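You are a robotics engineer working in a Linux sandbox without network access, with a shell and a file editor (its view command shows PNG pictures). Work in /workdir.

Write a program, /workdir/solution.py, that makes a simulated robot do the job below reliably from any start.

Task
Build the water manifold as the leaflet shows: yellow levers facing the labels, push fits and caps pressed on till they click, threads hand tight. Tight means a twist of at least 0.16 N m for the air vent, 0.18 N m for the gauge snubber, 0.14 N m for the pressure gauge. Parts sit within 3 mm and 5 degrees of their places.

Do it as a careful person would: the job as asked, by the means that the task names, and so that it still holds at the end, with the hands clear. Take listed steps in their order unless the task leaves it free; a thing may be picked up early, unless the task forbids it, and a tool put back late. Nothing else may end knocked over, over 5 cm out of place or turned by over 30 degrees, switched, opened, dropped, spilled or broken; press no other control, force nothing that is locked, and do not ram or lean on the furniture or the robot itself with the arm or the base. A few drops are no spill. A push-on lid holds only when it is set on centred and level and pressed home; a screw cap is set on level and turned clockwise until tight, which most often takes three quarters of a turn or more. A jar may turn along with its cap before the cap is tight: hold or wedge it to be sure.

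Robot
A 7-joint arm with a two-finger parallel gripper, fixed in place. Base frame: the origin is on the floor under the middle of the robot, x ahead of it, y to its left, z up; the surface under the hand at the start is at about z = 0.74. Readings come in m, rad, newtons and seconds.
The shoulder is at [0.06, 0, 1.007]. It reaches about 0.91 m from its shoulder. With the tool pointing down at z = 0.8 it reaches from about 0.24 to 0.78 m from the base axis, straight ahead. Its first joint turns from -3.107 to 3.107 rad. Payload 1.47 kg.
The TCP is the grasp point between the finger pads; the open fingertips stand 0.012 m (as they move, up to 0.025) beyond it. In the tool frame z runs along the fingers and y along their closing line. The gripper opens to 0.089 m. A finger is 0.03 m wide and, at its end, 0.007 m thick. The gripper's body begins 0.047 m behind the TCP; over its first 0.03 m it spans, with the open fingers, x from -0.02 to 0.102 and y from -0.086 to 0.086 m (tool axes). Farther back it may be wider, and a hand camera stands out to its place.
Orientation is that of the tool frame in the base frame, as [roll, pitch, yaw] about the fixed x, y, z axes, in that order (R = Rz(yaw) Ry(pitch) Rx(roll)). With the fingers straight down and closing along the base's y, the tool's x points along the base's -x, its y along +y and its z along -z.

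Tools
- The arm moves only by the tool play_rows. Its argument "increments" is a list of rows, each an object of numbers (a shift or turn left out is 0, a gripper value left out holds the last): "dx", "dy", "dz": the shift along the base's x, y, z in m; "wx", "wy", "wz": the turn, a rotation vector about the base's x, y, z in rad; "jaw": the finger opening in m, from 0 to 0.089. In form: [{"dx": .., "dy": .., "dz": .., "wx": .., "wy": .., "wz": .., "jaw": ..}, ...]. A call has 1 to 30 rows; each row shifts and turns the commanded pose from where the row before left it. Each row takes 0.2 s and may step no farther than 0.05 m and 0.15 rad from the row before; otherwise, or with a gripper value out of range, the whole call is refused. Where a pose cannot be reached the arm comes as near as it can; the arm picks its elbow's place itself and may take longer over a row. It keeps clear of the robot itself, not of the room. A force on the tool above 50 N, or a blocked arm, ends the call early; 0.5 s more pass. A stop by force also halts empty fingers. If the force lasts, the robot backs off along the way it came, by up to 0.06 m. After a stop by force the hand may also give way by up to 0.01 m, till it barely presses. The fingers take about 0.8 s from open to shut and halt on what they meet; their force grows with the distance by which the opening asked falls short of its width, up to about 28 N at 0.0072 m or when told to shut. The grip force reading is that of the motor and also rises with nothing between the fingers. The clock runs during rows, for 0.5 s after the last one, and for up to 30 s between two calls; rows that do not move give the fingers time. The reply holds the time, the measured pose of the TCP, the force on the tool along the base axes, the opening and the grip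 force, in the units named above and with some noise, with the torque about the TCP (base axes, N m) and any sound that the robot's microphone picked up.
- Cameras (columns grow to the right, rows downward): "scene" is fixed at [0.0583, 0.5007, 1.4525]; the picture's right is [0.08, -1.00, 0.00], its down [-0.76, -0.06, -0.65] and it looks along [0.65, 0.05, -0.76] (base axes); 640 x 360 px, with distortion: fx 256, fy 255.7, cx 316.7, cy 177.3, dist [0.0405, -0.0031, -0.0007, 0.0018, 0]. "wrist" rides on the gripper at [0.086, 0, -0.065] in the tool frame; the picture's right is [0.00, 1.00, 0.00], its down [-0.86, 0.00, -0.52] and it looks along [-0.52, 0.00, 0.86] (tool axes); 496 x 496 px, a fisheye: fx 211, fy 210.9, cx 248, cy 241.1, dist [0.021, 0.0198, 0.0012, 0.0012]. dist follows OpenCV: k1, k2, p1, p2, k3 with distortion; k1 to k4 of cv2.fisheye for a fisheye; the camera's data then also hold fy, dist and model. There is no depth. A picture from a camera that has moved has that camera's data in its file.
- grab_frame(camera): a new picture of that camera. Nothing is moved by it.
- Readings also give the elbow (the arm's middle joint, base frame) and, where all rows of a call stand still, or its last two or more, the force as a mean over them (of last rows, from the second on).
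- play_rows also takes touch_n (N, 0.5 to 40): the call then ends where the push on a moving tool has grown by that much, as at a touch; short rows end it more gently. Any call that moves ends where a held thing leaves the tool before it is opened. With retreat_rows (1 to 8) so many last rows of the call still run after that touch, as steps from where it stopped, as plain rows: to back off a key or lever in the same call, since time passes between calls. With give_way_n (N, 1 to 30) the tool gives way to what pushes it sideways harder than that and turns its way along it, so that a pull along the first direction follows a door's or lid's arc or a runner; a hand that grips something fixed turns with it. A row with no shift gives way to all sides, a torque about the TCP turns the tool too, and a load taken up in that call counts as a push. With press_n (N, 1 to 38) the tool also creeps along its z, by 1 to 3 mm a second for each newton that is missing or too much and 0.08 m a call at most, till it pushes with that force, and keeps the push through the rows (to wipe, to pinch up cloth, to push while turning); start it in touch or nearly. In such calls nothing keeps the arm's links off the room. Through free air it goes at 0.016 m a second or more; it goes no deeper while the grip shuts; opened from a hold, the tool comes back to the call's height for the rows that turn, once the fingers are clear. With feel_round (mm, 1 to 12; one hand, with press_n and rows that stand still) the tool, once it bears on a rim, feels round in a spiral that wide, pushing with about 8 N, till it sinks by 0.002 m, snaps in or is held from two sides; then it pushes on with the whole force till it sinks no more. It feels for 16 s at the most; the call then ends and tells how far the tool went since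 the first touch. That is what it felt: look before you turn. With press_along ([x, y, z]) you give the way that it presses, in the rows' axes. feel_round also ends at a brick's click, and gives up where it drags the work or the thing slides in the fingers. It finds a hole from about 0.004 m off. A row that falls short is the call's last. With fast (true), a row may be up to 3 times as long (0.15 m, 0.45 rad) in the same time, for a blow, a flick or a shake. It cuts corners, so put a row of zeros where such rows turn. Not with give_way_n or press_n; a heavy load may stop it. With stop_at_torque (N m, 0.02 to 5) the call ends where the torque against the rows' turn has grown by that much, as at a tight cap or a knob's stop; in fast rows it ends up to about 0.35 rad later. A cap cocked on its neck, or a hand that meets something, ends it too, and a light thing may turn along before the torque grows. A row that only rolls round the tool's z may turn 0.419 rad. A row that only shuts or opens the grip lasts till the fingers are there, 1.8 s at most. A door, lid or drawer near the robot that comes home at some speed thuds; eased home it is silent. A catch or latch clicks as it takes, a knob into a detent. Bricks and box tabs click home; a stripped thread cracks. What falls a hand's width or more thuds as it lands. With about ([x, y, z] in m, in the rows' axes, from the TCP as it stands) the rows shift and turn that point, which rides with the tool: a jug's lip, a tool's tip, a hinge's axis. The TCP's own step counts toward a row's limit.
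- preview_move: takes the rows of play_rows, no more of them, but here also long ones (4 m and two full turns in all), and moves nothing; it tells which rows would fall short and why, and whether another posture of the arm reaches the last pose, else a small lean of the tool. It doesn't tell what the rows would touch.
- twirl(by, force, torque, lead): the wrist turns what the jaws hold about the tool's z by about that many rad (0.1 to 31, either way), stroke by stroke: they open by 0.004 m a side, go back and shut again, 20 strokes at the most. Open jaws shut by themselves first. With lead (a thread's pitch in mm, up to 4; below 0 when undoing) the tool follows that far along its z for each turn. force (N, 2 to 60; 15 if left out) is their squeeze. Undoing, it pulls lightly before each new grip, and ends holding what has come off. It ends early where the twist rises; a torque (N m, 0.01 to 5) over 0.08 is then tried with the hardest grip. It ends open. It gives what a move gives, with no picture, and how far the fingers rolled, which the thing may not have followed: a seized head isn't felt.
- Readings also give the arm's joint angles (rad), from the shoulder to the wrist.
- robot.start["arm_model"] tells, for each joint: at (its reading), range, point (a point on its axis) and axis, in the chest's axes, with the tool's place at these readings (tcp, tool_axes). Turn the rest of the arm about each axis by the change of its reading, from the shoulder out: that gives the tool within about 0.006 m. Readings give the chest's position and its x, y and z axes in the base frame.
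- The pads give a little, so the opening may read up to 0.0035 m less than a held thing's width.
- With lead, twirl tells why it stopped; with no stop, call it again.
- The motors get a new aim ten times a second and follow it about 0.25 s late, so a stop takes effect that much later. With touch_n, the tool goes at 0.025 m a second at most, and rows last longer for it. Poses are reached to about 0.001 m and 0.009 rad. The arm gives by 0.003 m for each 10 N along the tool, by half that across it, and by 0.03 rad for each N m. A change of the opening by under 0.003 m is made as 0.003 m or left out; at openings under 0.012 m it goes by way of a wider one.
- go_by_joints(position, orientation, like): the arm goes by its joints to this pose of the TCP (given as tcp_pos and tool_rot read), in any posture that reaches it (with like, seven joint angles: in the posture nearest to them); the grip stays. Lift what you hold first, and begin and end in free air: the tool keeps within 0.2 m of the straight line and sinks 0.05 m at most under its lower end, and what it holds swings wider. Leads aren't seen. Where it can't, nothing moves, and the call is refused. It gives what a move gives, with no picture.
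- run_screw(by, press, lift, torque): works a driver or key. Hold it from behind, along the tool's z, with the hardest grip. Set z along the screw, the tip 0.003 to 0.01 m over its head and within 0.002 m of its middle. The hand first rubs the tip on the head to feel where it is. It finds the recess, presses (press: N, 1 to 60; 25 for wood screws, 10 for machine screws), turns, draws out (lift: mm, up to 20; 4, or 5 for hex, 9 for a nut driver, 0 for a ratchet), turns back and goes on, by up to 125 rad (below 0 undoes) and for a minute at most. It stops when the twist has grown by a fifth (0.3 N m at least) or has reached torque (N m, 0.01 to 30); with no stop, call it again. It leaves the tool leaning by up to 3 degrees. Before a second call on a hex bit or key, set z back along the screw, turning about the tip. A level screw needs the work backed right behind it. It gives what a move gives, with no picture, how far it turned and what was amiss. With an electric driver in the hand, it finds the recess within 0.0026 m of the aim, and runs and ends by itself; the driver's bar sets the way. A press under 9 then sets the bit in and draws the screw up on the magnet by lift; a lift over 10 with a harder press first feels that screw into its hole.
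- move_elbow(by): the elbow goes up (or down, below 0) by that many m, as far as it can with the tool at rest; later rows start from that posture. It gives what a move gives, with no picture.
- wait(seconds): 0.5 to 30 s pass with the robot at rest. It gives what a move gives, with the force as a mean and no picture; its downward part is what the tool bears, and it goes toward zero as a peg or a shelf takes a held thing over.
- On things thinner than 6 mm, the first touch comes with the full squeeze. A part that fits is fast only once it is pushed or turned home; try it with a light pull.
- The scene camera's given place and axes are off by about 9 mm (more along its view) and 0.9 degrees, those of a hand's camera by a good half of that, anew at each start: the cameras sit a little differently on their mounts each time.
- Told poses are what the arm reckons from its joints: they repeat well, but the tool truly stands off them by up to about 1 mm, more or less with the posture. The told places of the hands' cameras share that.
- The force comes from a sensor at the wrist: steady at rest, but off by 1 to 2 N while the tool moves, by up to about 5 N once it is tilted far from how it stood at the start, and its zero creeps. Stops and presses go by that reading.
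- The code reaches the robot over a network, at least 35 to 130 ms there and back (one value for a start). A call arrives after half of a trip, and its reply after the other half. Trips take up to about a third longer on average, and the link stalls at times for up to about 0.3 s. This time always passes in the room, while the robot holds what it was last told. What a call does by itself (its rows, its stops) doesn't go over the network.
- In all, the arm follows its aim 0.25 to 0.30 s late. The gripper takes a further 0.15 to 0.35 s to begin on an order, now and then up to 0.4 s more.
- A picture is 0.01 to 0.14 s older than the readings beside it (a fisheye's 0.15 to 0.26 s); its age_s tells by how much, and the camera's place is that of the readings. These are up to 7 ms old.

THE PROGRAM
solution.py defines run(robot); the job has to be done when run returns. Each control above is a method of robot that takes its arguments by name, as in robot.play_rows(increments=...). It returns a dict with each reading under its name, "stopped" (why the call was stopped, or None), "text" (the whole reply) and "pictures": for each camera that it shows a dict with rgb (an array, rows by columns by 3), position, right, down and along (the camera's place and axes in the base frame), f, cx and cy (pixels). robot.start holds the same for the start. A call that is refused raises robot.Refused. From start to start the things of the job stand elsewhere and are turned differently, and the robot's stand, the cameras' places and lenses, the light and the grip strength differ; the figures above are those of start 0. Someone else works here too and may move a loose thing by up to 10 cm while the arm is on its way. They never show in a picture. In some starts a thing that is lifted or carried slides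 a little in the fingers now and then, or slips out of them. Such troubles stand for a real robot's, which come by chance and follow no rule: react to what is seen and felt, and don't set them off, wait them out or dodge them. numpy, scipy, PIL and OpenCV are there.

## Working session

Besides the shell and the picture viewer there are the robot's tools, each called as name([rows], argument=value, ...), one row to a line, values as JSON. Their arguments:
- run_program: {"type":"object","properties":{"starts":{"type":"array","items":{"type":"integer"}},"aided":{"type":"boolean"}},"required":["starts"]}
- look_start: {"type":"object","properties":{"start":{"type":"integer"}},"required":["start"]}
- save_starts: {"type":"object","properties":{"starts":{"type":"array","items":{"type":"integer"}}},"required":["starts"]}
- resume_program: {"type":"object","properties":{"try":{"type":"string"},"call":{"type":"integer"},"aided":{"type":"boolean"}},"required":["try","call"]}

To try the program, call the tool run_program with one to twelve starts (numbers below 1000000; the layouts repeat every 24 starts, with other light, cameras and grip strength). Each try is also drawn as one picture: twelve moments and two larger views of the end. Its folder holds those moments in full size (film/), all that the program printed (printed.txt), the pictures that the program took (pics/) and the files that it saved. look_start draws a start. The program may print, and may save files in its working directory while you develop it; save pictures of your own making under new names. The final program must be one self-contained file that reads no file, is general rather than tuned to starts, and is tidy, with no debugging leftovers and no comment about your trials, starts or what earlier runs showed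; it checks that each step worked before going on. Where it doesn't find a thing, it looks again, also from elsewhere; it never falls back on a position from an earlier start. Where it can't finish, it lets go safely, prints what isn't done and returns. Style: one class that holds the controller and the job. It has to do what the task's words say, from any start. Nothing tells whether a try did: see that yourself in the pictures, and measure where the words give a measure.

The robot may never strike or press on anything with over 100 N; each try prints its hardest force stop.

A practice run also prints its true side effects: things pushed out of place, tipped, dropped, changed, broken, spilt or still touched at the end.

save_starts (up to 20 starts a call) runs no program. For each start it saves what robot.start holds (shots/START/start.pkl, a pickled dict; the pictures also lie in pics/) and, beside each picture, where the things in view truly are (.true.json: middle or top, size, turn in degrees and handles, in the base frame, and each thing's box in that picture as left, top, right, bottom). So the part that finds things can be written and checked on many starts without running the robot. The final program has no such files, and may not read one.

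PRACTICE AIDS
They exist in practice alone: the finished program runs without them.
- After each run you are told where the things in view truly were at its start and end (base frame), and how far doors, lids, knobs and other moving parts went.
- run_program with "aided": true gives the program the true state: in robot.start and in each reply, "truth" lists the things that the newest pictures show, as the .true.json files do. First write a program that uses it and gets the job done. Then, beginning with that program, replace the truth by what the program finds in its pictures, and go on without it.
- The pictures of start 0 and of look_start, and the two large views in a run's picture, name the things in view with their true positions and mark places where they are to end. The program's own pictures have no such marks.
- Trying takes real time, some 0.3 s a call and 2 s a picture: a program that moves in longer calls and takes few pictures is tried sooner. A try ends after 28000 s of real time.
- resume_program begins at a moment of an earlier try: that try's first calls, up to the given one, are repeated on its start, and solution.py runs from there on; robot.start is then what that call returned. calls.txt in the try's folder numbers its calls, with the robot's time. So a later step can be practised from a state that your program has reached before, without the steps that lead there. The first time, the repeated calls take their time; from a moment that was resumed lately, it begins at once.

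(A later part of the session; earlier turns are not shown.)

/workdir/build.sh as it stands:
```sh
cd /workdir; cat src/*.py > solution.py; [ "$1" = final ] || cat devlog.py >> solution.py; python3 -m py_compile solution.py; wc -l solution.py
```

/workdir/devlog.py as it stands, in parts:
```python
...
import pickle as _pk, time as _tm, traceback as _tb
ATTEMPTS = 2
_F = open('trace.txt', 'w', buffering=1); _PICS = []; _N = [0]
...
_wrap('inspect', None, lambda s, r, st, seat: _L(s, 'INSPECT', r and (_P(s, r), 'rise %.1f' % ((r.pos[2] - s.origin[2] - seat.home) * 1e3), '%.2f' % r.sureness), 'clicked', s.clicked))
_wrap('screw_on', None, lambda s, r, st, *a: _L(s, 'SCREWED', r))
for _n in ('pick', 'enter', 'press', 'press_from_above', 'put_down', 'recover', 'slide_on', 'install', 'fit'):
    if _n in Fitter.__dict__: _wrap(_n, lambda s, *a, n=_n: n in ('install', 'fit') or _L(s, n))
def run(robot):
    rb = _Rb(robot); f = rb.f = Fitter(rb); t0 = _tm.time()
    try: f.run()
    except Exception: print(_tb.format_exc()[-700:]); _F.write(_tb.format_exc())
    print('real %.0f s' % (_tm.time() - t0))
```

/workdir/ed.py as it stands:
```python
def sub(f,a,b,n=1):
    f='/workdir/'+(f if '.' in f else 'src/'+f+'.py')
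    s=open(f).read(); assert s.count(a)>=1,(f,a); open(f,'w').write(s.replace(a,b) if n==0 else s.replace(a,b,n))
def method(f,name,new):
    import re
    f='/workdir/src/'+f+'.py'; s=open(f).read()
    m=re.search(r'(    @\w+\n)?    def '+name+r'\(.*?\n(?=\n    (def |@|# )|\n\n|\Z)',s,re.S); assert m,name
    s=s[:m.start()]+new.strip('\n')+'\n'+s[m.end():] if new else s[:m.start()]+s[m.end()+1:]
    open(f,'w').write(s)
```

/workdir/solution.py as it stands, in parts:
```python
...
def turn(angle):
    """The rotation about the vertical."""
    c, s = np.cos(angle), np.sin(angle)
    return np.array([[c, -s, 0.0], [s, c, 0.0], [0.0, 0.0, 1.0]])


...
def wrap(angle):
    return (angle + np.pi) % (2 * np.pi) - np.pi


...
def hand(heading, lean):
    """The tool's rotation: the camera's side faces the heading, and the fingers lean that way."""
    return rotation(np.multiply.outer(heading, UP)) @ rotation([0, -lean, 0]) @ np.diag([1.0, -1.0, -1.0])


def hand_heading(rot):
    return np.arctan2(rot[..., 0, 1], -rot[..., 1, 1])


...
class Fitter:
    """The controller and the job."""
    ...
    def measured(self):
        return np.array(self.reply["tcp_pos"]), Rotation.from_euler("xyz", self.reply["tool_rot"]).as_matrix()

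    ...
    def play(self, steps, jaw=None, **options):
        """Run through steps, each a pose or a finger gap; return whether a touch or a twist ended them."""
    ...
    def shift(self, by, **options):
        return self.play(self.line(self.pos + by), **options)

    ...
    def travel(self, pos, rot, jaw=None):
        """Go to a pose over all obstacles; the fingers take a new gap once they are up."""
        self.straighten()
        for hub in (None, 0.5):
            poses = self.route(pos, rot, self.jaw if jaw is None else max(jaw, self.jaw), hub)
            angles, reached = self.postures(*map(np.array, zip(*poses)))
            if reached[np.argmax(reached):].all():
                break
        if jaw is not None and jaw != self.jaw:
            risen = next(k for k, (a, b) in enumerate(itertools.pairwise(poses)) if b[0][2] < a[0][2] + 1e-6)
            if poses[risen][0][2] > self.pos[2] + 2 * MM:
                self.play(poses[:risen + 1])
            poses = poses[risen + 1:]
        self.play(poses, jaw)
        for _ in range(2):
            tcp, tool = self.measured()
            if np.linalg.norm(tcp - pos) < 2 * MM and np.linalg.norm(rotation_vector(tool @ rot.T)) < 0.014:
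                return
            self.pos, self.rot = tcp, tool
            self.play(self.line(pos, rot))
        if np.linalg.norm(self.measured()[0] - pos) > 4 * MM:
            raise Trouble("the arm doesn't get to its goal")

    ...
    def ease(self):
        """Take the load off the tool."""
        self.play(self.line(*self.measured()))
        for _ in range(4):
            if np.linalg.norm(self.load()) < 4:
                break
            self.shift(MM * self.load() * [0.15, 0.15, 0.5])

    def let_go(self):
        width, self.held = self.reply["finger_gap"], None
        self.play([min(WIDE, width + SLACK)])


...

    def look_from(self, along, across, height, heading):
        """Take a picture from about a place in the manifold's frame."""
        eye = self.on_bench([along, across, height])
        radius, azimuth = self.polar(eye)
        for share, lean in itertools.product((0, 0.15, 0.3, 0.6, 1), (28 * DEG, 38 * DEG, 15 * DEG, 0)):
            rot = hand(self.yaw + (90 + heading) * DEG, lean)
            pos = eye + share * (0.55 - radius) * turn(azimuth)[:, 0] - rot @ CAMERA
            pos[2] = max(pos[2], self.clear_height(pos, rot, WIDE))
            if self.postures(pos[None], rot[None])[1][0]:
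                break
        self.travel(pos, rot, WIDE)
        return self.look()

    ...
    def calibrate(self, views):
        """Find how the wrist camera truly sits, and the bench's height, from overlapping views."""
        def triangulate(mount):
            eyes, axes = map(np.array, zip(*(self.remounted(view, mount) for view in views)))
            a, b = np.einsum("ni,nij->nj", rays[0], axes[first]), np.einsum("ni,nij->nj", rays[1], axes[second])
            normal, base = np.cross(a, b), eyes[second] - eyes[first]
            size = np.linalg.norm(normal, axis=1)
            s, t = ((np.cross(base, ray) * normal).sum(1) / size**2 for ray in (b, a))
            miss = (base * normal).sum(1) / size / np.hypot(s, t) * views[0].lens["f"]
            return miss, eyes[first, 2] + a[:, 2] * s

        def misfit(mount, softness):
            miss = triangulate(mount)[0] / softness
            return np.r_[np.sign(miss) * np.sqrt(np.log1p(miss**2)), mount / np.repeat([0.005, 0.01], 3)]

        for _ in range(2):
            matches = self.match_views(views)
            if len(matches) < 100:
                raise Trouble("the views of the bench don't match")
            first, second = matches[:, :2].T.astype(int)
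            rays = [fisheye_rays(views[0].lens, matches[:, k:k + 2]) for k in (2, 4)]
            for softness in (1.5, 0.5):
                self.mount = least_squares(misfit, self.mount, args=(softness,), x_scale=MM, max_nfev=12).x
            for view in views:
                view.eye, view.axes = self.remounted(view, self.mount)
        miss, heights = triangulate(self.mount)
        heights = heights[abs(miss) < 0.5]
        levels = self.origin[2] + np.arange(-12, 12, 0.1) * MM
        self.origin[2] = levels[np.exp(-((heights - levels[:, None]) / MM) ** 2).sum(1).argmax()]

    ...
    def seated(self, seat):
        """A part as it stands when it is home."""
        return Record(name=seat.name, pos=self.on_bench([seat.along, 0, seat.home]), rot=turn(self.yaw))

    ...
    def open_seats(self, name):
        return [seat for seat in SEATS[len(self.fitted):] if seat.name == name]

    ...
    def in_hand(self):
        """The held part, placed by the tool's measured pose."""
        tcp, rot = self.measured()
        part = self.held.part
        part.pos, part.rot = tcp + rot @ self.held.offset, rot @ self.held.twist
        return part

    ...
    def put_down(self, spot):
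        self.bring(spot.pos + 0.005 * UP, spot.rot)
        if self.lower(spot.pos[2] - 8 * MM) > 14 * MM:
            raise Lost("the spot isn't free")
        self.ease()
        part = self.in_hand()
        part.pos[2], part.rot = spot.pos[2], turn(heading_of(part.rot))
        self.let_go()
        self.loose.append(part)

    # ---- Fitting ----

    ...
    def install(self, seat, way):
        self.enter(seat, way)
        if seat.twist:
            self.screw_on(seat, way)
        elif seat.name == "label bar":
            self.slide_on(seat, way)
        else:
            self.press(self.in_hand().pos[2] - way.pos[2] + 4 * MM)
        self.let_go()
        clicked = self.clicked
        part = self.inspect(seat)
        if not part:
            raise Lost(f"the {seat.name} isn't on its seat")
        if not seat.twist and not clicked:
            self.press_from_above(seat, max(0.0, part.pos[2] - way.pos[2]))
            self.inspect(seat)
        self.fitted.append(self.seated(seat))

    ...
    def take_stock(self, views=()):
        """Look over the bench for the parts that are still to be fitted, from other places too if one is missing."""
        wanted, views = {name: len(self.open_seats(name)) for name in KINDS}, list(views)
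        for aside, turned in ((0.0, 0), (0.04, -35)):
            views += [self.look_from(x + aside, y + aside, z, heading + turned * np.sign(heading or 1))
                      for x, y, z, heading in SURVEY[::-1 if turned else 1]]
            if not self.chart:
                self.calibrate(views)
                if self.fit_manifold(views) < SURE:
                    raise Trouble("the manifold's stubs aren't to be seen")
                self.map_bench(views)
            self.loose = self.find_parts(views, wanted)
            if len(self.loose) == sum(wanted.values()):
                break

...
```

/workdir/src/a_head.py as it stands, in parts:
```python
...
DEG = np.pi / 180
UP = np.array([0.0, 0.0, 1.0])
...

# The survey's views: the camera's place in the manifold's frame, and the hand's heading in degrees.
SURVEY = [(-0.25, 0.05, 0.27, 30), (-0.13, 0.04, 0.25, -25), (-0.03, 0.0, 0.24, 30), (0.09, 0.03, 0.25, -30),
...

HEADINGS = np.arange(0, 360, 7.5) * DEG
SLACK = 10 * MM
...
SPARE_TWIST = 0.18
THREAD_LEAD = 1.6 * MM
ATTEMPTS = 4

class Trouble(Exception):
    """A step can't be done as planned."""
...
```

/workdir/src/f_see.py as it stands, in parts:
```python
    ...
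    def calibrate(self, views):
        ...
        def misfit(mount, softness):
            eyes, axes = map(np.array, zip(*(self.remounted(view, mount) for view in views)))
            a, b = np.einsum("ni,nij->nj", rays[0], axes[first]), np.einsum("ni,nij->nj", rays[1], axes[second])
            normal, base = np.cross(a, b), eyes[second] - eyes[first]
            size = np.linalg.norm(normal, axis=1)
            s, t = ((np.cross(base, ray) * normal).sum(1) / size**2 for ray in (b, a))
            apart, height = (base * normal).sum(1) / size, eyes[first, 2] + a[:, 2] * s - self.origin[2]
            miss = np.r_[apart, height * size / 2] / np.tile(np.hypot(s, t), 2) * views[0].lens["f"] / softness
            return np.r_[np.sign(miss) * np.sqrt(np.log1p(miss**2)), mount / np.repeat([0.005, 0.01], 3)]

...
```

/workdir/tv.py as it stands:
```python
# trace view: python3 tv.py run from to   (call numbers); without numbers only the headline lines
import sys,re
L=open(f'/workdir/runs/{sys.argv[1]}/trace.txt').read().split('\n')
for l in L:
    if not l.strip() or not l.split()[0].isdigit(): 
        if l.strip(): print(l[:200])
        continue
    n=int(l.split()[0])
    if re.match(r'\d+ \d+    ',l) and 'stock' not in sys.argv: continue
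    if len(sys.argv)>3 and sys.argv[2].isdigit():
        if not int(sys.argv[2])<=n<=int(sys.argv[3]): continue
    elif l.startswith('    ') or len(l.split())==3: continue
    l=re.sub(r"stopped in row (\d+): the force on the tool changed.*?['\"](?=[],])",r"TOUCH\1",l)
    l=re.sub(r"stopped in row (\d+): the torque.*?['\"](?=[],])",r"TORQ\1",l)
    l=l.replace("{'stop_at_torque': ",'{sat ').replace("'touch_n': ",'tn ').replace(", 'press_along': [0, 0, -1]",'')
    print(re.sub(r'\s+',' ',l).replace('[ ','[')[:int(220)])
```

```bash
cd /workdir; python3 - <<'EOF'
from ed import *
sub('f_see','def misfit(mount, softness):','def misfit(mount, softness, weight):')
sub('f_see','np.r_[apart, height * size / 2]','np.r_[apart, weight * height * size]')
sub('f_see','''        for _ in range(2):
            matches''','''        for weight in (0.0, 0.5):
            matches''')
sub('f_see','args=(softness,), x_scale','args=(softness, weight), x_scale')
sub('f_see','def look_from(self, along, across, height, heading):','def look_from(self, along, across, height, heading=0, lean=28):')
sub('f_see','''        for share, lean in itertools.product((0, 0.15, 0.3, 0.6, 1), (28 * DEG, 38 * DEG, 15 * DEG, 0)):
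            rot = hand(self.yaw + (90 + heading) * DEG, lean)''','''        for share, other in itertools.product((0, 0.15, 0.3, 0.6, 1), (lean, 25, 38, 12, 0)):
            rot = hand(self.yaw + (90 + heading) * DEG, other * DEG)''')
s=open('src/a_head.py').read(); i=s.index("# The survey's views"); j=s.index('HEADINGS =')
s=s[:i]+'''# The survey's views: the camera's place in the manifold's frame, and the hand's heading and lean in degrees.
SURVEY = [(-0.25, 0.05, 0.27, 30, 34), (-0.13, 0.04, 0.25, -25, 26), (-0.03, 0.0, 0.24, 30, 15),
          (0.09, 0.03, 0.25, -30, 38), (0.21, 0.02, 0.26, 0, 26), (0.27, -0.12, 0.26, -50, 15),
          (0.24, -0.26, 0.25, -60, 32), (0.12, -0.15, 0.25, 0, 8), (0.09, -0.26, 0.25, 60, 30),
          (0.0, -0.12, 0.25, 45, 10), (-0.05, -0.26, 0.25, -60, 32), (-0.13, -0.09, 0.26, -20, 8),
          (-0.17, -0.26, 0.26, 45, 20), (-0.29, -0.22, 0.26, 45, 32), (-0.26, -0.07, 0.26, 0, 10)]

'''+s[j:]; open('src/a_head.py','w').write(s)
sub('i_job','''            views += [self.look_from(x + aside, y + aside, z, heading + turned * np.sign(heading or 1))
                      for x, y, z, heading in SURVEY[::-1 if turned else 1]]''','''            views += [self.look_from(x + aside, y + aside, z, heading + turned * np.sign(heading or 1), lean)
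                      for x, y, z, heading, lean in SURVEY[::-1 if turned else 1]]''')
method('i_job','screw_on','''
    def screw_on(self, seat, stroke):
        """Turn the held part clockwise, stroke by stroke, till it is hand tight."""
        def swing(start, end):
            angles = np.linspace(start, end, int(abs(end - start) / 0.13) + 2)[1:]
            sinks = THREAD_LEAD * (done + np.maximum(angles, start)) / (2 * np.pi)
            return [(centre + turn(-angle) @ (pos - centre) - sink * UP, turn(-angle) @ rot)
                    for angle, sink in zip(angles, sinks)]

        centre, held, (pos, rot) = self.in_hand().pos, self.held, self.measured()
        idle, done, angle, patience = self.reply["wrist_torque"][2], 0.0, 0.0, 0
        while done + angle < MOST_TURNS * 2 * np.pi:
            if angle > stroke - 2 * DEG:
                self.held = None
                self.play([held.grip.width + SLACK, *swing(angle, 0.0), 0.0])
                self.held, done, angle = held, done + angle, 0.0
            if patience:
                self.play(swing(angle, angle + 3 * DEG))
                angle, patience = angle + 3 * DEG, patience - 1
            else:
                patience = 6 * self.play(swing(angle, stroke), stop_at_torque=0.2)
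                angle = wrap(hand_heading(rot) - hand_heading(self.rot))
            twist = self.reply["wrist_torque"][2] - idle
            if twist > seat.twist + SPARE_TWIST:
                return done + angle
            if twist > 0.16:
                patience = 4
        raise Trouble(f"the {seat.name} doesn't get tight")
''')
sub('i_job','''            self.screw_on(seat, way)
''','''            self.screw_on(seat, way.stroke)
            self.ease()
''')
sub('a_head','ATTEMPTS = 4','MOST_TURNS = 5.5\nATTEMPTS = 4')
method('e_move','arc','')
sub('i_job','''        else:
            self.let_go()
        self.take_stock()''','''        else:
            self.let_go()
            self.shift(0.08 * UP, touch_n=15)
        self.take_stock()''')
sub('devlog.py','ATTEMPTS = 2','ATTEMPTS = 1')
sub('devlog.py','def run(robot):\n    rb','''_fit, _ts = Fitter.fit, Fitter.take_stock
def _fit2(s, seat):
    try: _fit(s, seat)
    except Trouble: s.fitted.append(s.seated(seat)); s.loose = [p for p in s.loose if s.open_seats(p.name)]
Fitter.fit = _fit2
Fitter.take_stock = lambda s, v=(): v and _ts(s, v)
def run(robot):
    rb''')
EOF
sh build.sh; sed -n '/def screw_on/,/def slide_on/p' solution.py | head -5; grep -n "def settle" -B6 solution.py | head -12
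```

```text
1417 solution.py
    def screw_on(self, seat, stroke):
        """Turn the held part clockwise, stroke by stroke, till it is hand tight."""
        def swing(start, end):
            angles = np.linspace(start, end, int(abs(end - start) / 0.13) + 2)[1:]
            sinks = THREAD_LEAD * (done + np.maximum(angles, start)) / (2 * np.pi)
491-        return [(self.pos + share * (pos - self.pos), rotation(share * twist) @ self.rot)
492-                for share in np.arange(1, count + 1) / count]
493-
494-    def shift(self, by, **options):
495-        return self.play(self.line(self.pos + by), **options)
496-
497:    def settle(self, pos, offset=np.zeros(3)):
```

```bash
cd /workdir; grep -h "the torque" runs/019_start0/trace.txt | head -2 | cut -c100-400; sed -i 's/l\[:170\]/l[:260]/' devlog.py; sh build.sh
```

```text
] T -0.18 g 28.8 j3 -0.4 ['stopped in row 13: the torque grew by the amount asked; the commanded pose is now the measured one']
 T -0.21 g 28.8 j3 -0.4 ['stopped in row 1: the torque grew by the amount asked; the commanded pose is now the measured one']
1417 solution.py
```

run_program(starts=[0,25,26,27,29], aided=true)

```text
start 0: the program ran to its end; ended at 763 s after 379 calls; force stops 0; side effects: none; picture: runs/020_start0/film.png
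truly, at the start (base frame, m): label bar middle [0.657, 0.283, 0.747], turned -45.0 degrees; push-fit valve middle [0.297, 0.456, 0.77], turned -46.0 degrees; red riser middle [0.374, 0.474, 0.799], turned -42.0 degrees; test cap middle [0.459, 0.269, 0.75], turned 43.0 degrees; push-fit valve middle [0.327, 0.422, 0.77], turned -53.0 degrees; red riser middle [0.445, 0.41, 0.799], turned -42.0 degrees; test cap middle [0.488, 0.21, 0.75], turned 125.0 degrees; push-fit valve middle [0.377, 0.354, 0.77], turned 97.0 degrees; blue riser middle [0.338, 0.507, 0.799], turned -42.0 degrees; test cap middle [0.545, 0.122, 0.75], turned -48.0 degrees; push-fit valve middle [0.254, 0.413, 0.77], turned 166.0 degrees; blue riser middle [0.48, 0.378, 0.799], turned -42.0 degrees; test cap middle [0.518, 0.256, 0.75], turned 143.0 degrees; push-fit valve middle [0.379, 0.569, 0.77], turned -97.0 degrees; blue riser middle [0.409, 0.442, 0.799], turned -42.0 degrees; test cap middle [0.598, 0.249, 0.75], turned -119.0 degrees
truly, at the end (base frame, m): label bar middle [0.657, 0.283, 0.747], turned -45.0 degrees; push-fit valve middle [0.654, 0.407, 0.828], turned -46.0 degrees; red riser middle [0.587, 0.48, 0.889], turned -94.0 degrees; test cap middle [0.459, 0.269, 0.75], turned 43.0 degrees; push-fit valve middle [0.618, 0.443, 0.828], turned -53.0 degrees; red riser middle [0.445, 0.41, 0.799], turned -42.0 degrees; test cap middle [0.488, 0.21, 0.75], turned 125.0 degrees; push-fit valve middle [0.548, 0.513, 0.828], turned -47.0 degrees; blue riser middle [0.338, 0.507, 0.799], turned -42.0 degrees; test cap middle [0.545, 0.122, 0.75], turned -48.0 degrees; push-fit valve middle [0.584, 0.477, 0.828], turned -37.0 degrees; blue riser middle [0.48, 0.378, 0.799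], turned -42.0 degrees; test cap middle [0.518, 0.256, 0.75], turned 143.0 degrees; push-fit valve middle [0.689, 0.372, 0.828], turned -50.0 degrees; blue riser middle [0.409, 0.442, 0.799], turned -42.0 degrees; test cap middle [0.598, 0.249, 0.75], turned -119.0 degrees
Trying again: the red riser isn't where it was.
n
    self.fit(seat)
    ~~~~~~~~^^^^^^
  File "solution.py", line 1409, in _fit2
    try: _fit(s, seat)
         ~~~~^^^^^^^^^
  File "solution.py", line 1383, in w
    try: r = fn(s, *a, **k)
             ~~^^^^^^^^^^^^
  File "solution.py", line 1324, in fit
    way, fits = self.next_move(seat)
                ~~~~~~~~~~~~~~^^^^^^
  File "solution.py", line 1383, in w
    try: r = fn(s, *a, **k)
             ~~^^^^^^^^^^^^
  File "solution.py", line 1076, in next_move
    if not self.within_grasp(part, self.obstacles_at(self.open_seats(part.name)[-1], part), TIGHT + 1):
                                                     ~~~~~~~~~~~~~~~~~~~~~~~~~~^^^^
IndexError: list index out of range

real 815 s

start 25: the program ran to its end; ended at 1099 s after 574 calls; force stops 2, the hardest at 50 N; side effects: none; picture: runs/020_start25/film.png
truly, at the start (base frame, m): label bar middle [0.535, 0.194, 0.747], turned -45.0 degrees; push-fit valve middle [0.13, 0.375, 0.77], turned -73.0 degrees; red riser middle [0.218, 0.423, 0.799], turned -44.0 degrees; test cap middle [0.458, 0.161, 0.75], turned 89.0 degrees; push-fit valve middle [0.395, 0.347, 0.77], turned -168.0 degrees; red riser middle [0.287, 0.357, 0.799], turned -44.0 degrees; test cap middle [0.379, 0.115, 0.75], turned -103.0 degrees; push-fit valve middle [0.39, 0.254, 0.77], turned 171.0 degrees; blue riser middle [0.183, 0.457, 0.799], turned -44.0 degrees;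 test cap middle [0.694, 0.244, 0.75], turned -175.0 degrees; push-fit valve middle [0.294, 0.26, 0.77], turned 3.0 degrees; blue riser middle [0.322, 0.323, 0.799], turned -44.0 degrees; test cap middle [0.357, 0.169, 0.75], turned -135.0 degrees; push-fit valve middle [0.291, 0.536, 0.77], turned 53.0 degrees; blue riser middle [0.252, 0.39, 0.799], turned -44.0 degrees; test cap middle [0.498, 0.126, 0.75], turned 84.0 degrees
truly, at the end (base frame, m): label bar middle [0.216, 0.364, 0.747], turned -71.0 degrees; push-fit valve middle [0.442, 0.407, 0.828], turned -52.0 degrees; red riser middle [0.341, 0.243, 0.749], turned -69.0 degrees; test cap middle [0.445, 0.409, 0.869], turned 127.0 degrees; push-fit valve middle [0.548, 0.301, 0.828], turned -50.0 degrees; red riser middle [0.12, 0.357, 0.799], turned -74.0 degrees; test cap middle [0.552, 0.305, 0.935], turned -79.0 degrees; push-fit valve middle [0.477, 0.372, 0.828], turned -49.0 degrees; blue riser middle [0.481, 0.375, 0.889], turned -52.0 degrees; test cap middle [0.694, 0.244, 0.75], turned -175.0 degrees; push-fit valve middle [0.406, 0.442, 0.828], turned -48.0 degrees; blue riser middle [0.517, 0.34, 0.889], turned -29.0 degrees; test cap middle [0.517, 0.34, 0.935], turned -90.0 degrees; push-fit valve middle [0.512, 0.337, 0.828], turned -53.0 degrees; blue riser middle [0.552, 0.305, 0.889], turned -31.0 degrees; test cap middle [0.481, 0.375, 0.935], turned 129.0 degrees
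Trying again: the red riser isn't where it was.
Trying again: the red riser doesn't go on.
Trying again: the arm was stopped: stopped in row 1: the force on the tool passed its limit at 50 N (the readings are from after the stop); the commanded pose is now the measured one.
Trying again: the label bar isn't between the fingers.
Trying again: the test cap isn't on its seat.
The manifold is built.
real 1025 s

start 26: the program ran to its end; ended at 1117 s after 568 calls; force stops 0; side effects: none; picture: runs/020_start26/film.png
truly, at the start (base frame, m): label bar middle [0.515, 0.515, 0.747], turned 0.0 degrees; push-fit valve middle [0.348, 0.389, 0.77], turned -171.0 degrees; red riser middle [0.186, 0.474, 0.799], turned 1.0 degrees; test cap middle [0.432, 0.332, 0.75], turned 180.0 degrees; push-fit valve middle [0.181, 0.763, 0.77], turned -122.0 degrees; red riser middle [0.282, 0.476, 0.799], turned 1.0 degrees; test cap middle [0.207, 0.541, 0.75], turned 101.0 degrees; push-fit valve middle [0.262, 0.385, 0.77], turned -166.0 degrees; blue riser middle [0.138, 0.472, 0.799], turned 1.0 degrees; test cap middle [0.468, 0.398, 0.75], turned 98.0 degrees; push-fit valve middle [0.079, 0.4, 0.77], turned -49.0 degrees; blue riser middle [0.33, 0.477, 0.799], turned 1.0 degrees; test cap middle [0.646, 0.378, 0.75], turned -42.0 degrees; push-fit valve middle [0.34, 0.54, 0.77], turned 39.0 degrees; blue riser middle [0.234, 0.475, 0.799], turned 1.0 degrees; test cap middle [0.512, 0.337, 0.75], turned 65.0 degrees
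truly, at the end (base frame, m): label bar middle [0.375, 0.605, 0.865], turned 0.0 degrees; push-fit valve middle [0.324, 0.6, 0.828], turned -4.0 degrees; red riser middle [0.324, 0.606, 0.889], turned 9.0 degrees; test cap middle [0.425, 0.604, 0.883], turned 159.0 degrees; push-fit valve middle [0.475, 0.6, 0.828], turned -1.0 degrees; red riser middle [0.275, 0.605, 0.889], turned 54.0 degrees; test cap middle [0.207, 0.541, 0.75], turned 101.0 degrees; push-fit valve middle [0.375, 0.6, 0.828], turned -1.0 degrees; blue riser middle [0.138, 0.472, 0.799], turned 1.0 degrees; test cap middle [0.275, 0.605, 0.935], turned 121.0 degrees; push-fit valve middle [0.275, 0.6, 0.828], turned -2.0 degrees; blue riser middle [0.33, 0.477, 0.799], turned 1.0 degrees; test cap middle [0.375, 0.604, 0.883], turned -44.0 degrees; push-fit valve middle [0.426, 0.601, 0.828], turned 7.0 degrees; blue riser middle [0.234, 0.475, 0.799], turned 2.0 degrees; test cap middle [0.47, 0.498, 0.75], turned -156.0 degrees
Trying again: the blue riser isn't where it was.
Trying again: the blue riser isn't where it was.
Trying again: the blue riser isn't where it was.
Trying again: the test cap isn't between the fingers.
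Trying again: the test cap isn't on its seat.
Trying again: the test cap isn't on its seat.
Trying again: the hand met something on its way to the test cap.
The manifold is built.
real 1047 s

start 27: the program ran to its end; ended at 679 s after 290 calls; force stops 0; side effects: mf valve1 is still touched; picture: runs/020_start27/film.png
truly, at the start (base frame, m): label bar middle [0.524, 0.229, 0.747], turned -41.0 degrees; push-fit valve middle [0.371, 0.401, 0.77], turned -6.0 degrees; red riser middle [0.249, 0.403, 0.799], turned -42.0 degrees; test cap middle [0.197, 0.369, 0.75], turned 133.0 degrees; push-fit valve middle [0.295, 0.543, 0.77], turned -146.0 degrees; red riser middle [0.32, 0.339, 0.799], turned -42.0 degrees; test cap middle [0.196, 0.297, 0.75], turned -22.0 degrees; push-fit valve middle [0.325, 0.205, 0.77], turned 11.0 degrees; blue riser middle [0.213, 0.435, 0.799], turned -42.0 degrees; test cap middle [0.363, 0.089, 0.75], turned -71.0 degrees; push-fit valve middle [0.367, 0.153, 0.77], turned 54.0 degrees; blue riser middle [0.356, 0.307, 0.799], turned -42.0 degrees; test cap middle [0.41, 0.059, 0.75], turned 131.0 degrees; push-fit valve middle [0.383, 0.234, 0.77], turned -17.0 degrees; blue riser middle [0.284, 0.371, 0.799], turned -42.0 degrees; test cap middle [0.498, 0.142, 0.75], turned 62.0 degrees
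truly, at the end (base frame, m): label bar middle [0.524, 0.229, 0.747], turned -41.0 degrees; push-fit valve middle [0.371, 0.401, 0.77], turned -6.0 degrees; red riser middle [0.249, 0.403, 0.799], turned -42.0 degrees; test cap middle [0.197, 0.369, 0.75], turned 133.0 degrees; push-fit valve middle [0.232, 0.402, 1.029], turned -25.0 degrees; red riser middle [0.32, 0.339, 0.799], turned -42.0 degrees; test cap middle [0.196, 0.297, 0.75], turned -22.0 degrees; push-fit valve middle [0.442, 0.407, 0.828], turned -45.0 degrees; blue riser middle [0.213, 0.435, 0.799], turned -42.0 degrees; test cap middle [0.363, 0.089, 0.75], turned -71.0 degrees; push-fit valve middle [0.478, 0.372, 0.828], turned -45.0 degrees; blue riser middle [0.356, 0.307, 0.799], turned -42.0 degrees; test cap middle [0.41, 0.059, 0.75], turned 131.0 degrees; push-fit valve middle [0.407, 0.442, 0.828], turned -45.0 degrees; blue riser middle [0.284, 0.371, 0.799], turned -42.0 degrees; test cap middle [0.498, 0.142, 0.75], turned 62.0 degrees
y_joints(
              ~~~~~~~~~~~~~~~~~~~~~~~^
        position=pos.tolist(), orientation=Rotation.from_matrix(rot).as_euler("xyz").tolist(),
        ^^^^^^^^^^^^^^^^^^^^^^^^^^^^^^^^^^^^^^^^^^^^^^^^^^^^^^^^^^^^^^^^^^^^^^^^^^^^^^^^^^^^^^
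        like=self.postures(pos[None], rot[None])[0][0].tolist()))
        ^^^^^^^^^^^^^^^^^^^^^^^^^^^^^^^^^^^^^^^^^^^^^^^^^^^^^^^^
  File "solution.py", line 1364, in call
    r = getattr(s.r, n)(**k); _N[0] += 1; f = s.f
           ~~~~~~~~~~~~^^
Refused: it found no way there; nothing moved

real 720 s

start 29: the program ran to its end; ended at 1047 s after 512 calls; force stops 0; side effects: none; picture: runs/020_start29/film.png
truly, at the start (base frame, m): label bar middle [0.546, 0.276, 0.747], turned -43.0 degrees; push-fit valve middle [0.407, 0.278, 0.77], turned -5.0 degrees; red riser middle [0.247, 0.477, 0.799], turned -44.0 degrees; test cap middle [0.341, 0.466, 0.75], turned -40.0 degrees; push-fit valve middle [0.31, 0.507, 0.77], turned -140.0 degrees; red riser middle [0.316, 0.411, 0.799], turned -44.0 degrees; test cap middle [0.23, 0.333, 0.75], turned -139.0 degrees; push-fit valve middle [0.436, 0.656, 0.77], turned -172.0 degrees; blue riser middle [0.212, 0.51, 0.799], turned -44.0 degrees; test cap middle [0.4, 0.144, 0.75], turned 164.0 degrees; push-fit valve middle [0.197, 0.374, 0.77], turned 20.0 degrees; blue riser middle [0.351, 0.378, 0.799], turned -44.0 degrees; test cap middle [0.352, 0.24, 0.75], turned 162.0 degrees; push-fit valve middle [0.436, 0.572, 0.77], turned -47.0 degrees; blue riser middle [0.282, 0.444, 0.799], turned -44.0 degrees; test cap middle [0.561, 0.147, 0.75], turned 165.0 degrees
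truly, at the end (base frame, m): label bar middle [0.414, 0.193, 0.763], turned -41.0 degrees; push-fit valve middle [0.442, 0.478, 0.828], turned -44.0 degrees; red riser middle [0.247, 0.477, 0.799], turned -44.0 degrees; test cap middle [0.341, 0.466, 0.75], turned -40.0 degrees; push-fit valve middle [0.513, 0.407, 0.828], turned -45.0 degrees; red riser middle [0.316, 0.411, 0.799], turned -44.0 degrees; test cap middle [0.23, 0.333, 0.75], turned -139.0 degrees; push-fit valve middle [0.547, 0.372, 0.828], turned -55.0 degrees; blue riser middle [0.353, 0.285, 0.749], turned -61.0 degrees; test cap middle [0.444, 0.482, 0.869], turned -160.0 degrees; push-fit valve middle [0.407, 0.513, 0.828], turned -45.0 degrees; blue riser middle [0.48, 0.444, 0.889], turned -29.0 degrees; test cap middle [0.337, 0.227, 0.75], turned 161.0 degrees; push-fit valve middle [0.477, 0.442, 0.828], turned -49.0 degrees; blue riser middle [0.434, 0.215, 0.749], turned -56.0 degrees; test cap middle [0.561, 0.147, 0.75], turned 165.0 degrees
Trying again: the red riser isn't where it was.
Trying again: the red riser isn't where it was.
Trying again: the blue riser doesn't go on.
Trying again: the blue riser doesn't go on.
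Trying again: the spot isn't free.
Trying again: the label bar isn't between the fingers.
Trying again: the test cap isn't where it was.
Trying again: the test cap isn't where it was.
Trying again: the test cap isn't where it was.
The manifold is built.
real 1022 s
```

```bash
cd /workdir; for s in 0 25; do echo == $s; python3 tv.py 020_start$s | grep -v "HOLD.*yaw -\?0\.[012]$" | grep -v '^  \|^Trace\|^[A-Z]' | sed 's/ yaw 45.0 tilt 0.0//; s/ tilt 0.0//; s/ahead 0 flat 0 //; s/push-fit //' | cut -c1-150; done
```

```text
== 0
50 81 STOCK 20 origin [624.9 442.9 740. ] yaw 315.00 mount [0.1 -2.1 -1. 3.3 5.2 13.3]
50 81 MOVE fit gauge snubber [23.5 -153.8 0. ] > [165. -0. 58.] lean 25 h 4 head 0 cost 2.1
53 107 LOCATE gauge snubber 0.21 [0.4 0.5 0. ]
90 217 SCREWED 18.812655448307225
96 225 INSPECT ('gauge snubber [165.6 -0. 57.2] yaw 0.0', 'rise -0.8', '0.27') clicked False
96 225 MOVE fit pressure gauge [223.8 -162. 0. ] > [165. -0. 84.] lean 25 h 12 head -30 cost 1.1
99 230 LOCATE pressure gauge 0.16 [0.5 1.3 0. ]
133 344 SCREWED 18.80191143892929
139 352 INSPECT ('pressure gauge [165.4 0. 82.4] yaw 0.0', 'rise -1.6', '0.28') clicked False
139 352 MOVE fit air vent [-42.1 -78. 0. ] > [-165. 0. 59.] lean 25 h 25 head 82 cost 0.8
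142 358 LOCATE air vent 0.19 [-0.1 -0.2 0. ]
172 466 SCREWED 18.874651731524793
178 474 INSPECT ('air vent [-165. 0. 57.2] yaw 0.0', 'rise -1.8', '0.18') clicked False
178 474 MOVE fit vent cap [-54.4 -283. 0. ] > [-165. 0. 113.] lean 25 h 3 head -7 cost 2.2
181 478 LOCATE vent cap 0.34 [0.4 0.1 0. ]
199 503 INSPECT ('vent cap [-164.6 -0. 111.3] yaw 0.0', 'rise -1.7', '0.40') clicked True
199 503 MOVE fit valve [-114.2 -241.8 0. ] yaw 142.8 > [-103. 0. 58.] lean 25 h 34 head 143 cost 2.6
202 513 LOCATE valve 0.14 [-0.8 -0. 0. ]
209 526 TRUE valve off [0.2 0.4 -0.1] yaw -0.5 tilt 1
209 526 HOLD valve str 0 foot fw 0.1 up 0.2 yaw 2.1
230 546 INSPECT ('valve [-102.6 0. 56.3] yaw -2.3', 'rise -1.7', '0.36') clicked True
230 546 MOVE fit valve [-237.7 -286.7 0. ] yaw -178.9 > [-53. -0. 58.] lean 25 h 34 head -179 cost 4.1
233 558 LOCATE valve 0.32 [-0.3 -0.8 0. ]
240 574 TRUE valve off [-1.3 -2.1 0.4] yaw 21.6 tilt 0
240 574 HOLD valve str 0 foot fw -0.3 up -0.6 tilt -0.1 yaw 9.6
258 592 INSPECT ('valve [-52.9 -0. 56.2] yaw 12.6', 'rise -1.8', '0.39') clicked True
258 592 MOVE fit valve [-193.8 -220.5 0. ] yaw -9.9 > [-3. 0. 58.] lean 25 h 43 head -2 cost 5.8
261 598 LOCATE valve 0.31 [0.2 -0.2 0. ]
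268 609 TRUE valve off [-0.3 1.2 0.2] yaw 1.5 tilt 1
268 609 HOLD valve str 0 foot fw -0.1 up -0.5 tilt -0.1 yaw 3.0
291 631 INSPECT ('valve [-2.7 0. 57.2] yaw -7.8', 'rise -0.8', '0.36') clicked True
291 631 MOVE fit valve [-239.6 -217.5 0. ] yaw -1.3 > [47. -0. 58.] lean 25 h 34 head -1 cost 3.0
294 636 LOCATE valve 0.21 [0. -0.2 0. ]
301 648 TRUE valve off [-0.7 0.7 0.1] yaw -0.7 tilt 0
301 648 HOLD valve str 0 foot fw 0.2 up 0.0 yaw 1.2
318 666 INSPECT ('valve [47.2 -0. 57.6] yaw -0.8', 'rise -0.4', '0.36') clicked True
318 666 MOVE fit valve [-258. -82. 0.] yaw -52.6 > [97. 0. 58.] lean 12 h 34 head -53 cost 6.1
322 673 LOCATE valve 0.28 [-0. 0.4 0. ]
329 684 TRUE valve off [-1.6 0.1 0. ] yaw 0.4 tilt 0
329 684 HOLD valve str 0 foot fw -0.6 up -1.5 tilt -0.1 yaw 4.9
349 705 INSPECT ('valve [97.5 0. 56.2] yaw -4.9', 'rise -1.8', '0.35') clicked True
349 705 MOVE fit red riser [-199. -155.9 8. ] > [-103. 0. 98.] lean 25 h 50 head 75 cost 0.6
352 710 LOCATE red riser 0.06 [-1.8 1.6 0. ]
352 710 TROUBLE in pick the red riser isn't where it was
354 715 TROUBLE in fit the red riser couldn't be fitted
354 715 MOVE fit red riser [-200.8 -154.3 8. ] > [-53. -0. 98.] lean 25 h 50 head 75 cost 1.0
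357 718 LOCATE red riser 0.07 [0.2 -0.4 0. ]
364 730 TRUE red riser off [-0.9 0.5 0.5] yaw -42.4 tilt 0
379 763 INSPECT ('red riser [-51.6 -0. 94.2] yaw 0.0', 'rise -3.8', '0.24') clicked True
== 25
54 94 STOCK 20 origin [482.9 372.8 740. ] yaw 315.07 mount [7.6 -0.5 -1.4 -3.6 4.3 5.8]
54 94 MOVE fit gauge snubber [-171.2 -89. 0. ] yaw 44.9 > [165. 0. 58.] lean 25 h 4 head 142 cost 2.2
57 120 LOCATE gauge snubber 0.25 [-1.1 -0.5 0. ]
93 230 SCREWED 19.098229365147063
99 237 INSPECT ('gauge snubber [165.7 -0. 56.6] yaw 0.0', 'rise -1.4', '0.27') clicked False
99 237 MOVE fit pressure gauge [249.8 -239.6 0. ] yaw 44.9 > [165. 0. 84.] lean 25 h 12 head -53 cost 0.1
102 242 LOCATE pressure gauge 0.25 [1.8 -1.3 0. ]
137 363 SCREWED 19.111399387799153
143 370 INSPECT ('pressure gauge [165.6 -0. 78.4] yaw 0.0', 'rise -5.6', '0.25') clicked False
143 370 MOVE fit air vent [-104.4 63.3 0. ] yaw 44.9 > [-165. -0. 59.] lean 25 h 25 head -0 cost 0.1
146 376 LOCATE air vent 0.22 [0.5 0.8 0. ]
177 479 SCREWED 18.840663070669038
183 486 INSPECT ('air vent [-165.1 0. 56.5] yaw 0.0', 'rise -2.5', '0.18') clicked False
183 486 MOVE fit vent cap [-261. -89.6 0. ] yaw 44.9 > [-165. -0. 113.] lean 25 h 3 head 165 cost 3.7
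186 496 LOCATE vent cap 0.36 [-0. -0.5 0. ]
202 520 INSPECT ('vent cap [-164.5 0. 110.8] yaw 0.0', 'rise -2.2', '0.39') clicked True
202 520 MOVE fit valve [-56.7 -210. 0. ] yaw 48.4 > [-103. -0. 58.] lean 25 h 34 head 48 cost 1.8
205 526 LOCATE valve 0.13 [-0.8 0.9 0. ]
215 541 TRUE valve off [-0.9 -1. 0.2] yaw -1.0 tilt 0
215 541 HOLD valve str 0 foot fw -0.2 up 0.0 tilt -0.0 yaw 1.9
232 558 INSPECT ('valve [-102.6 -0. 56.4] yaw -3.0', 'rise -1.6', '0.36') clicked True
232 558 MOVE fit valve [-248.8 -242.7 0. ] yaw -27.8 > [-53. -0. 58.] lean 25 h 34 head -28 cost 3.2
235 564 LOCATE valve 0.14 [0.1 -0.5 0. ]
242 576 TRUE valve off [-1.2 -0.1 -0. ] yaw -0.2 tilt 0
242 576 HOLD valve str 0 foot fw -0.4 up -0.3 yaw 3.3
262 595 INSPECT ('valve [-52.3 0. 56. ] yaw -3.9', 'rise -2.0', '0.36') clicked True
262 595 MOVE fit valve [21.7 -154.1 0. ] yaw -144.2 > [-3. 0. 58.] lean 25 h 34 head -144 cost 3.9
265 605 LOCATE valve 0.25 [-0.4 -0.9 0. ]
274 624 TRUE valve off [-2.8 -0.6 -0.6] yaw -0.2 tilt 0
274 624 HOLD valve str 0 foot fw -0.3 up 0.0 tilt -0.0 yaw 3.9
289 642 INSPECT ('valve [-1.9 -0. 57.1] yaw -4.3', 'rise -0.9', '0.37') clicked True
289 642 MOVE fit valve [-255.8 -21.3 0. ] yaw 98.5 > [47. 0. 58.] lean 12 h 34 head 98 cost 4.8
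292 650 LOCATE valve 0.22 [-0.7 0.5 0. ]
299 662 TRUE valve off [-0.6 0. -0.3] yaw -0.2 tilt 0
299 662 HOLD valve str 0 foot fw -0.1 up 0.1 yaw 3.6
317 680 INSPECT ('valve [48.1 0. 56.5] yaw -4.2', 'rise -1.5', '0.35') clicked True
317 680 MOVE fit valve [-39.7 -83.5 0. ] yaw -123.4 > [97. -0. 58.] lean 25 h 34 head 57 cost 6.0
320 685 LOCATE valve 0.31 [-0.1 0.7 0. ]
330 707 TRUE valve off [0.7 -0. 0.3] yaw -0.1 tilt 0
330 707 HOLD valve str 0 foot fw 0.0 up 0.2 yaw 1.0
346 727 INSPECT ('valve [97.9 -0. 56.4] yaw -0.7', 'rise -1.6', '0.34') clicked True
346 727 MOVE fit red riser [-223.1 -151.7 8. ] yaw 44.9 > [-103. -0. 98.] lean 25 h 50 head 75 cost 0.5
349 732 LOCATE red riser 0.06 [-2.4 1.6 0. ]
349 732 TROUBLE in pick the red riser isn't where it was
351 737 TROUBLE in fit the red riser couldn't be fitted
351 737 MOVE fit red riser [-225.5 -150.1 8. ] yaw 44.9 > [-53. -0. 98.] lean 25 h 50 head 67 cost 0.7
356 746 LOCATE red riser 0.08 [-0.7 0.7 0. ]
363 758 TRUE red riser off [-3.6 0.1 -0.2] yaw -44.0 tilt 0
366 777 TROUBLE in enter the red riser doesn't go on
372 784 TRUE red riser off [-5.1 0.5 1. ] yaw -39.1 tilt 4
377 790 TROUBLE in fit the red riser couldn't be fitted
377 790 MOVE fit blue riser [-271.2 -152.2 8. ] yaw 44.9 > [-3. 0. 98.] lean 25 h 50 head 30 cost 0.5
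381 796 LOCATE blue riser 0.09 [-0.8 1.9 0. ]
388 808 TRUE blue riser off [-2.3 0.3 0.6] yaw -43.6 tilt 0
404 824 INSPECT ('blue riser [-2.4 0. 94.6] yaw 0.0', 'rise -3.4', '0.27') clicked True
404 824 MOVE fit blue riser [-79. -148.6 8. ] yaw 44.9 > [47. 0. 98.] lean 25 h 50 head 7 cost 0.6
407 828 LOCATE blue riser 0.08 [0.4 2.1 0. ]
414 839 TRUE blue riser off [-2.7 0.2 -0.1] yaw -44.1 tilt 0
428 871 INSPECT ('blue riser [48.9 0. 93.7] yaw 0.0', 'rise -4.3', '0.27') clicked True
428 871 MOVE fit blue riser [-175. -151. 8.] yaw 44.9 > [97. -0. 98.] lean 25 h 50 head 15 cost 0.7
431 875 LOCATE blue riser 0.08 [-0.1 2.9 0. ]
438 887 TRUE blue riser off [-2.7 -0.4 0.5] yaw -43.4 tilt 0
452 919 INSPECT ('blue riser [99.8 0. 92.4] yaw 0.0', 'rise -5.6', '0.26') clicked True
452 919 MOVE aside label bar [163.8 -89.7 0. ] yaw -0.2 > [-184. -236. 0.] lean 0 h 3 ahead 0 flat 1 head 90 cost 3.4
455 926 LOCATE label bar 0.42 [-0.8 0. 0. ]
461 939 TROUBLE in put_down the arm was stopped: stopped in row 1: the force on the tool passed its limit at 50 N (the readings are from after the sto
464 945 TROUBLE in put_down the arm was stopped: stopped in row 6: the force on the tool passed its limit at 50 N (the readings are from after the sto
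464 945 MOVE fit test cap [132.3 -167.6 0. ] yaw 44.9 > [-103. -0. 187.] lean 25 h 4 head -23 cost 0.0
468 953 LOCATE test cap 0.33 [0.8 -0.5 0. ]
475 965 TROUBLE in pick the label bar isn't between the fingers
477 970 TROUBLE in fit the test cap couldn't be fitted
477 970 MOVE fit test cap [133.1 -168.1 0. ] yaw 44.9 > [-53. -0. 187.] lean 25 h 4 head -23 cost 0.4
480 974 LOCATE test cap 0.22 [1.5 -0.2 0. ]
487 985 TRUE test cap off [-1.1 -0.6 -0.3] yaw 89.9 tilt 0
501 998 INSPECT None clicked False
501 998 TROUBLE in install the test cap isn't on its seat
503 1003 TROUBLE in fit the test cap couldn't be fitted
503 1003 MOVE fit test cap [185.2 -163.9 0. ] yaw 44.9 > [-3. 0. 187.] lean 25 h 4 head -30 cost 0.5
506 1008 LOCATE test cap 0.15 [0.5 0.1 0. ]
513 1019 TRUE test cap off [-0.7 -0.5 0.3] yaw 83.9 tilt 0
522 1031 INSPECT ('test cap [-2.9 0. 181.6] yaw 0.0', 'rise -5.4', '0.31') clicked True
522 1031 MOVE fit test cap [54.9 -232.4 0. ] yaw 44.9 > [47. 0. 187.] lean 25 h 4 head -30 cost 0.7
525 1035 LOCATE test cap 0.14 [0.8 -0.4 0. ]
532 1048 TRUE test cap off [-1.5 -0.2 -0.8] yaw -135.1 tilt 0
547 1063 INSPECT ('test cap [47.9 0. 182.6] yaw 0.0', 'rise -4.4', '0.28') clicked True
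547 1063 MOVE fit test cap [109.2 -255.7 0. ] yaw 44.9 > [97. -0. 187.] lean 25 h 4 head -8 cost 0.8
550 1067 LOCATE test cap 0.30 [0.4 -0.2 0. ]
560 1084 TRUE test cap off [0.2 -0.3 0.1] yaw -102.7 tilt 0
571 1095 INSPECT ('test cap [97.7 -0. 182.1] yaw 0.0', 'rise -4.9', '0.29') clicked True
```

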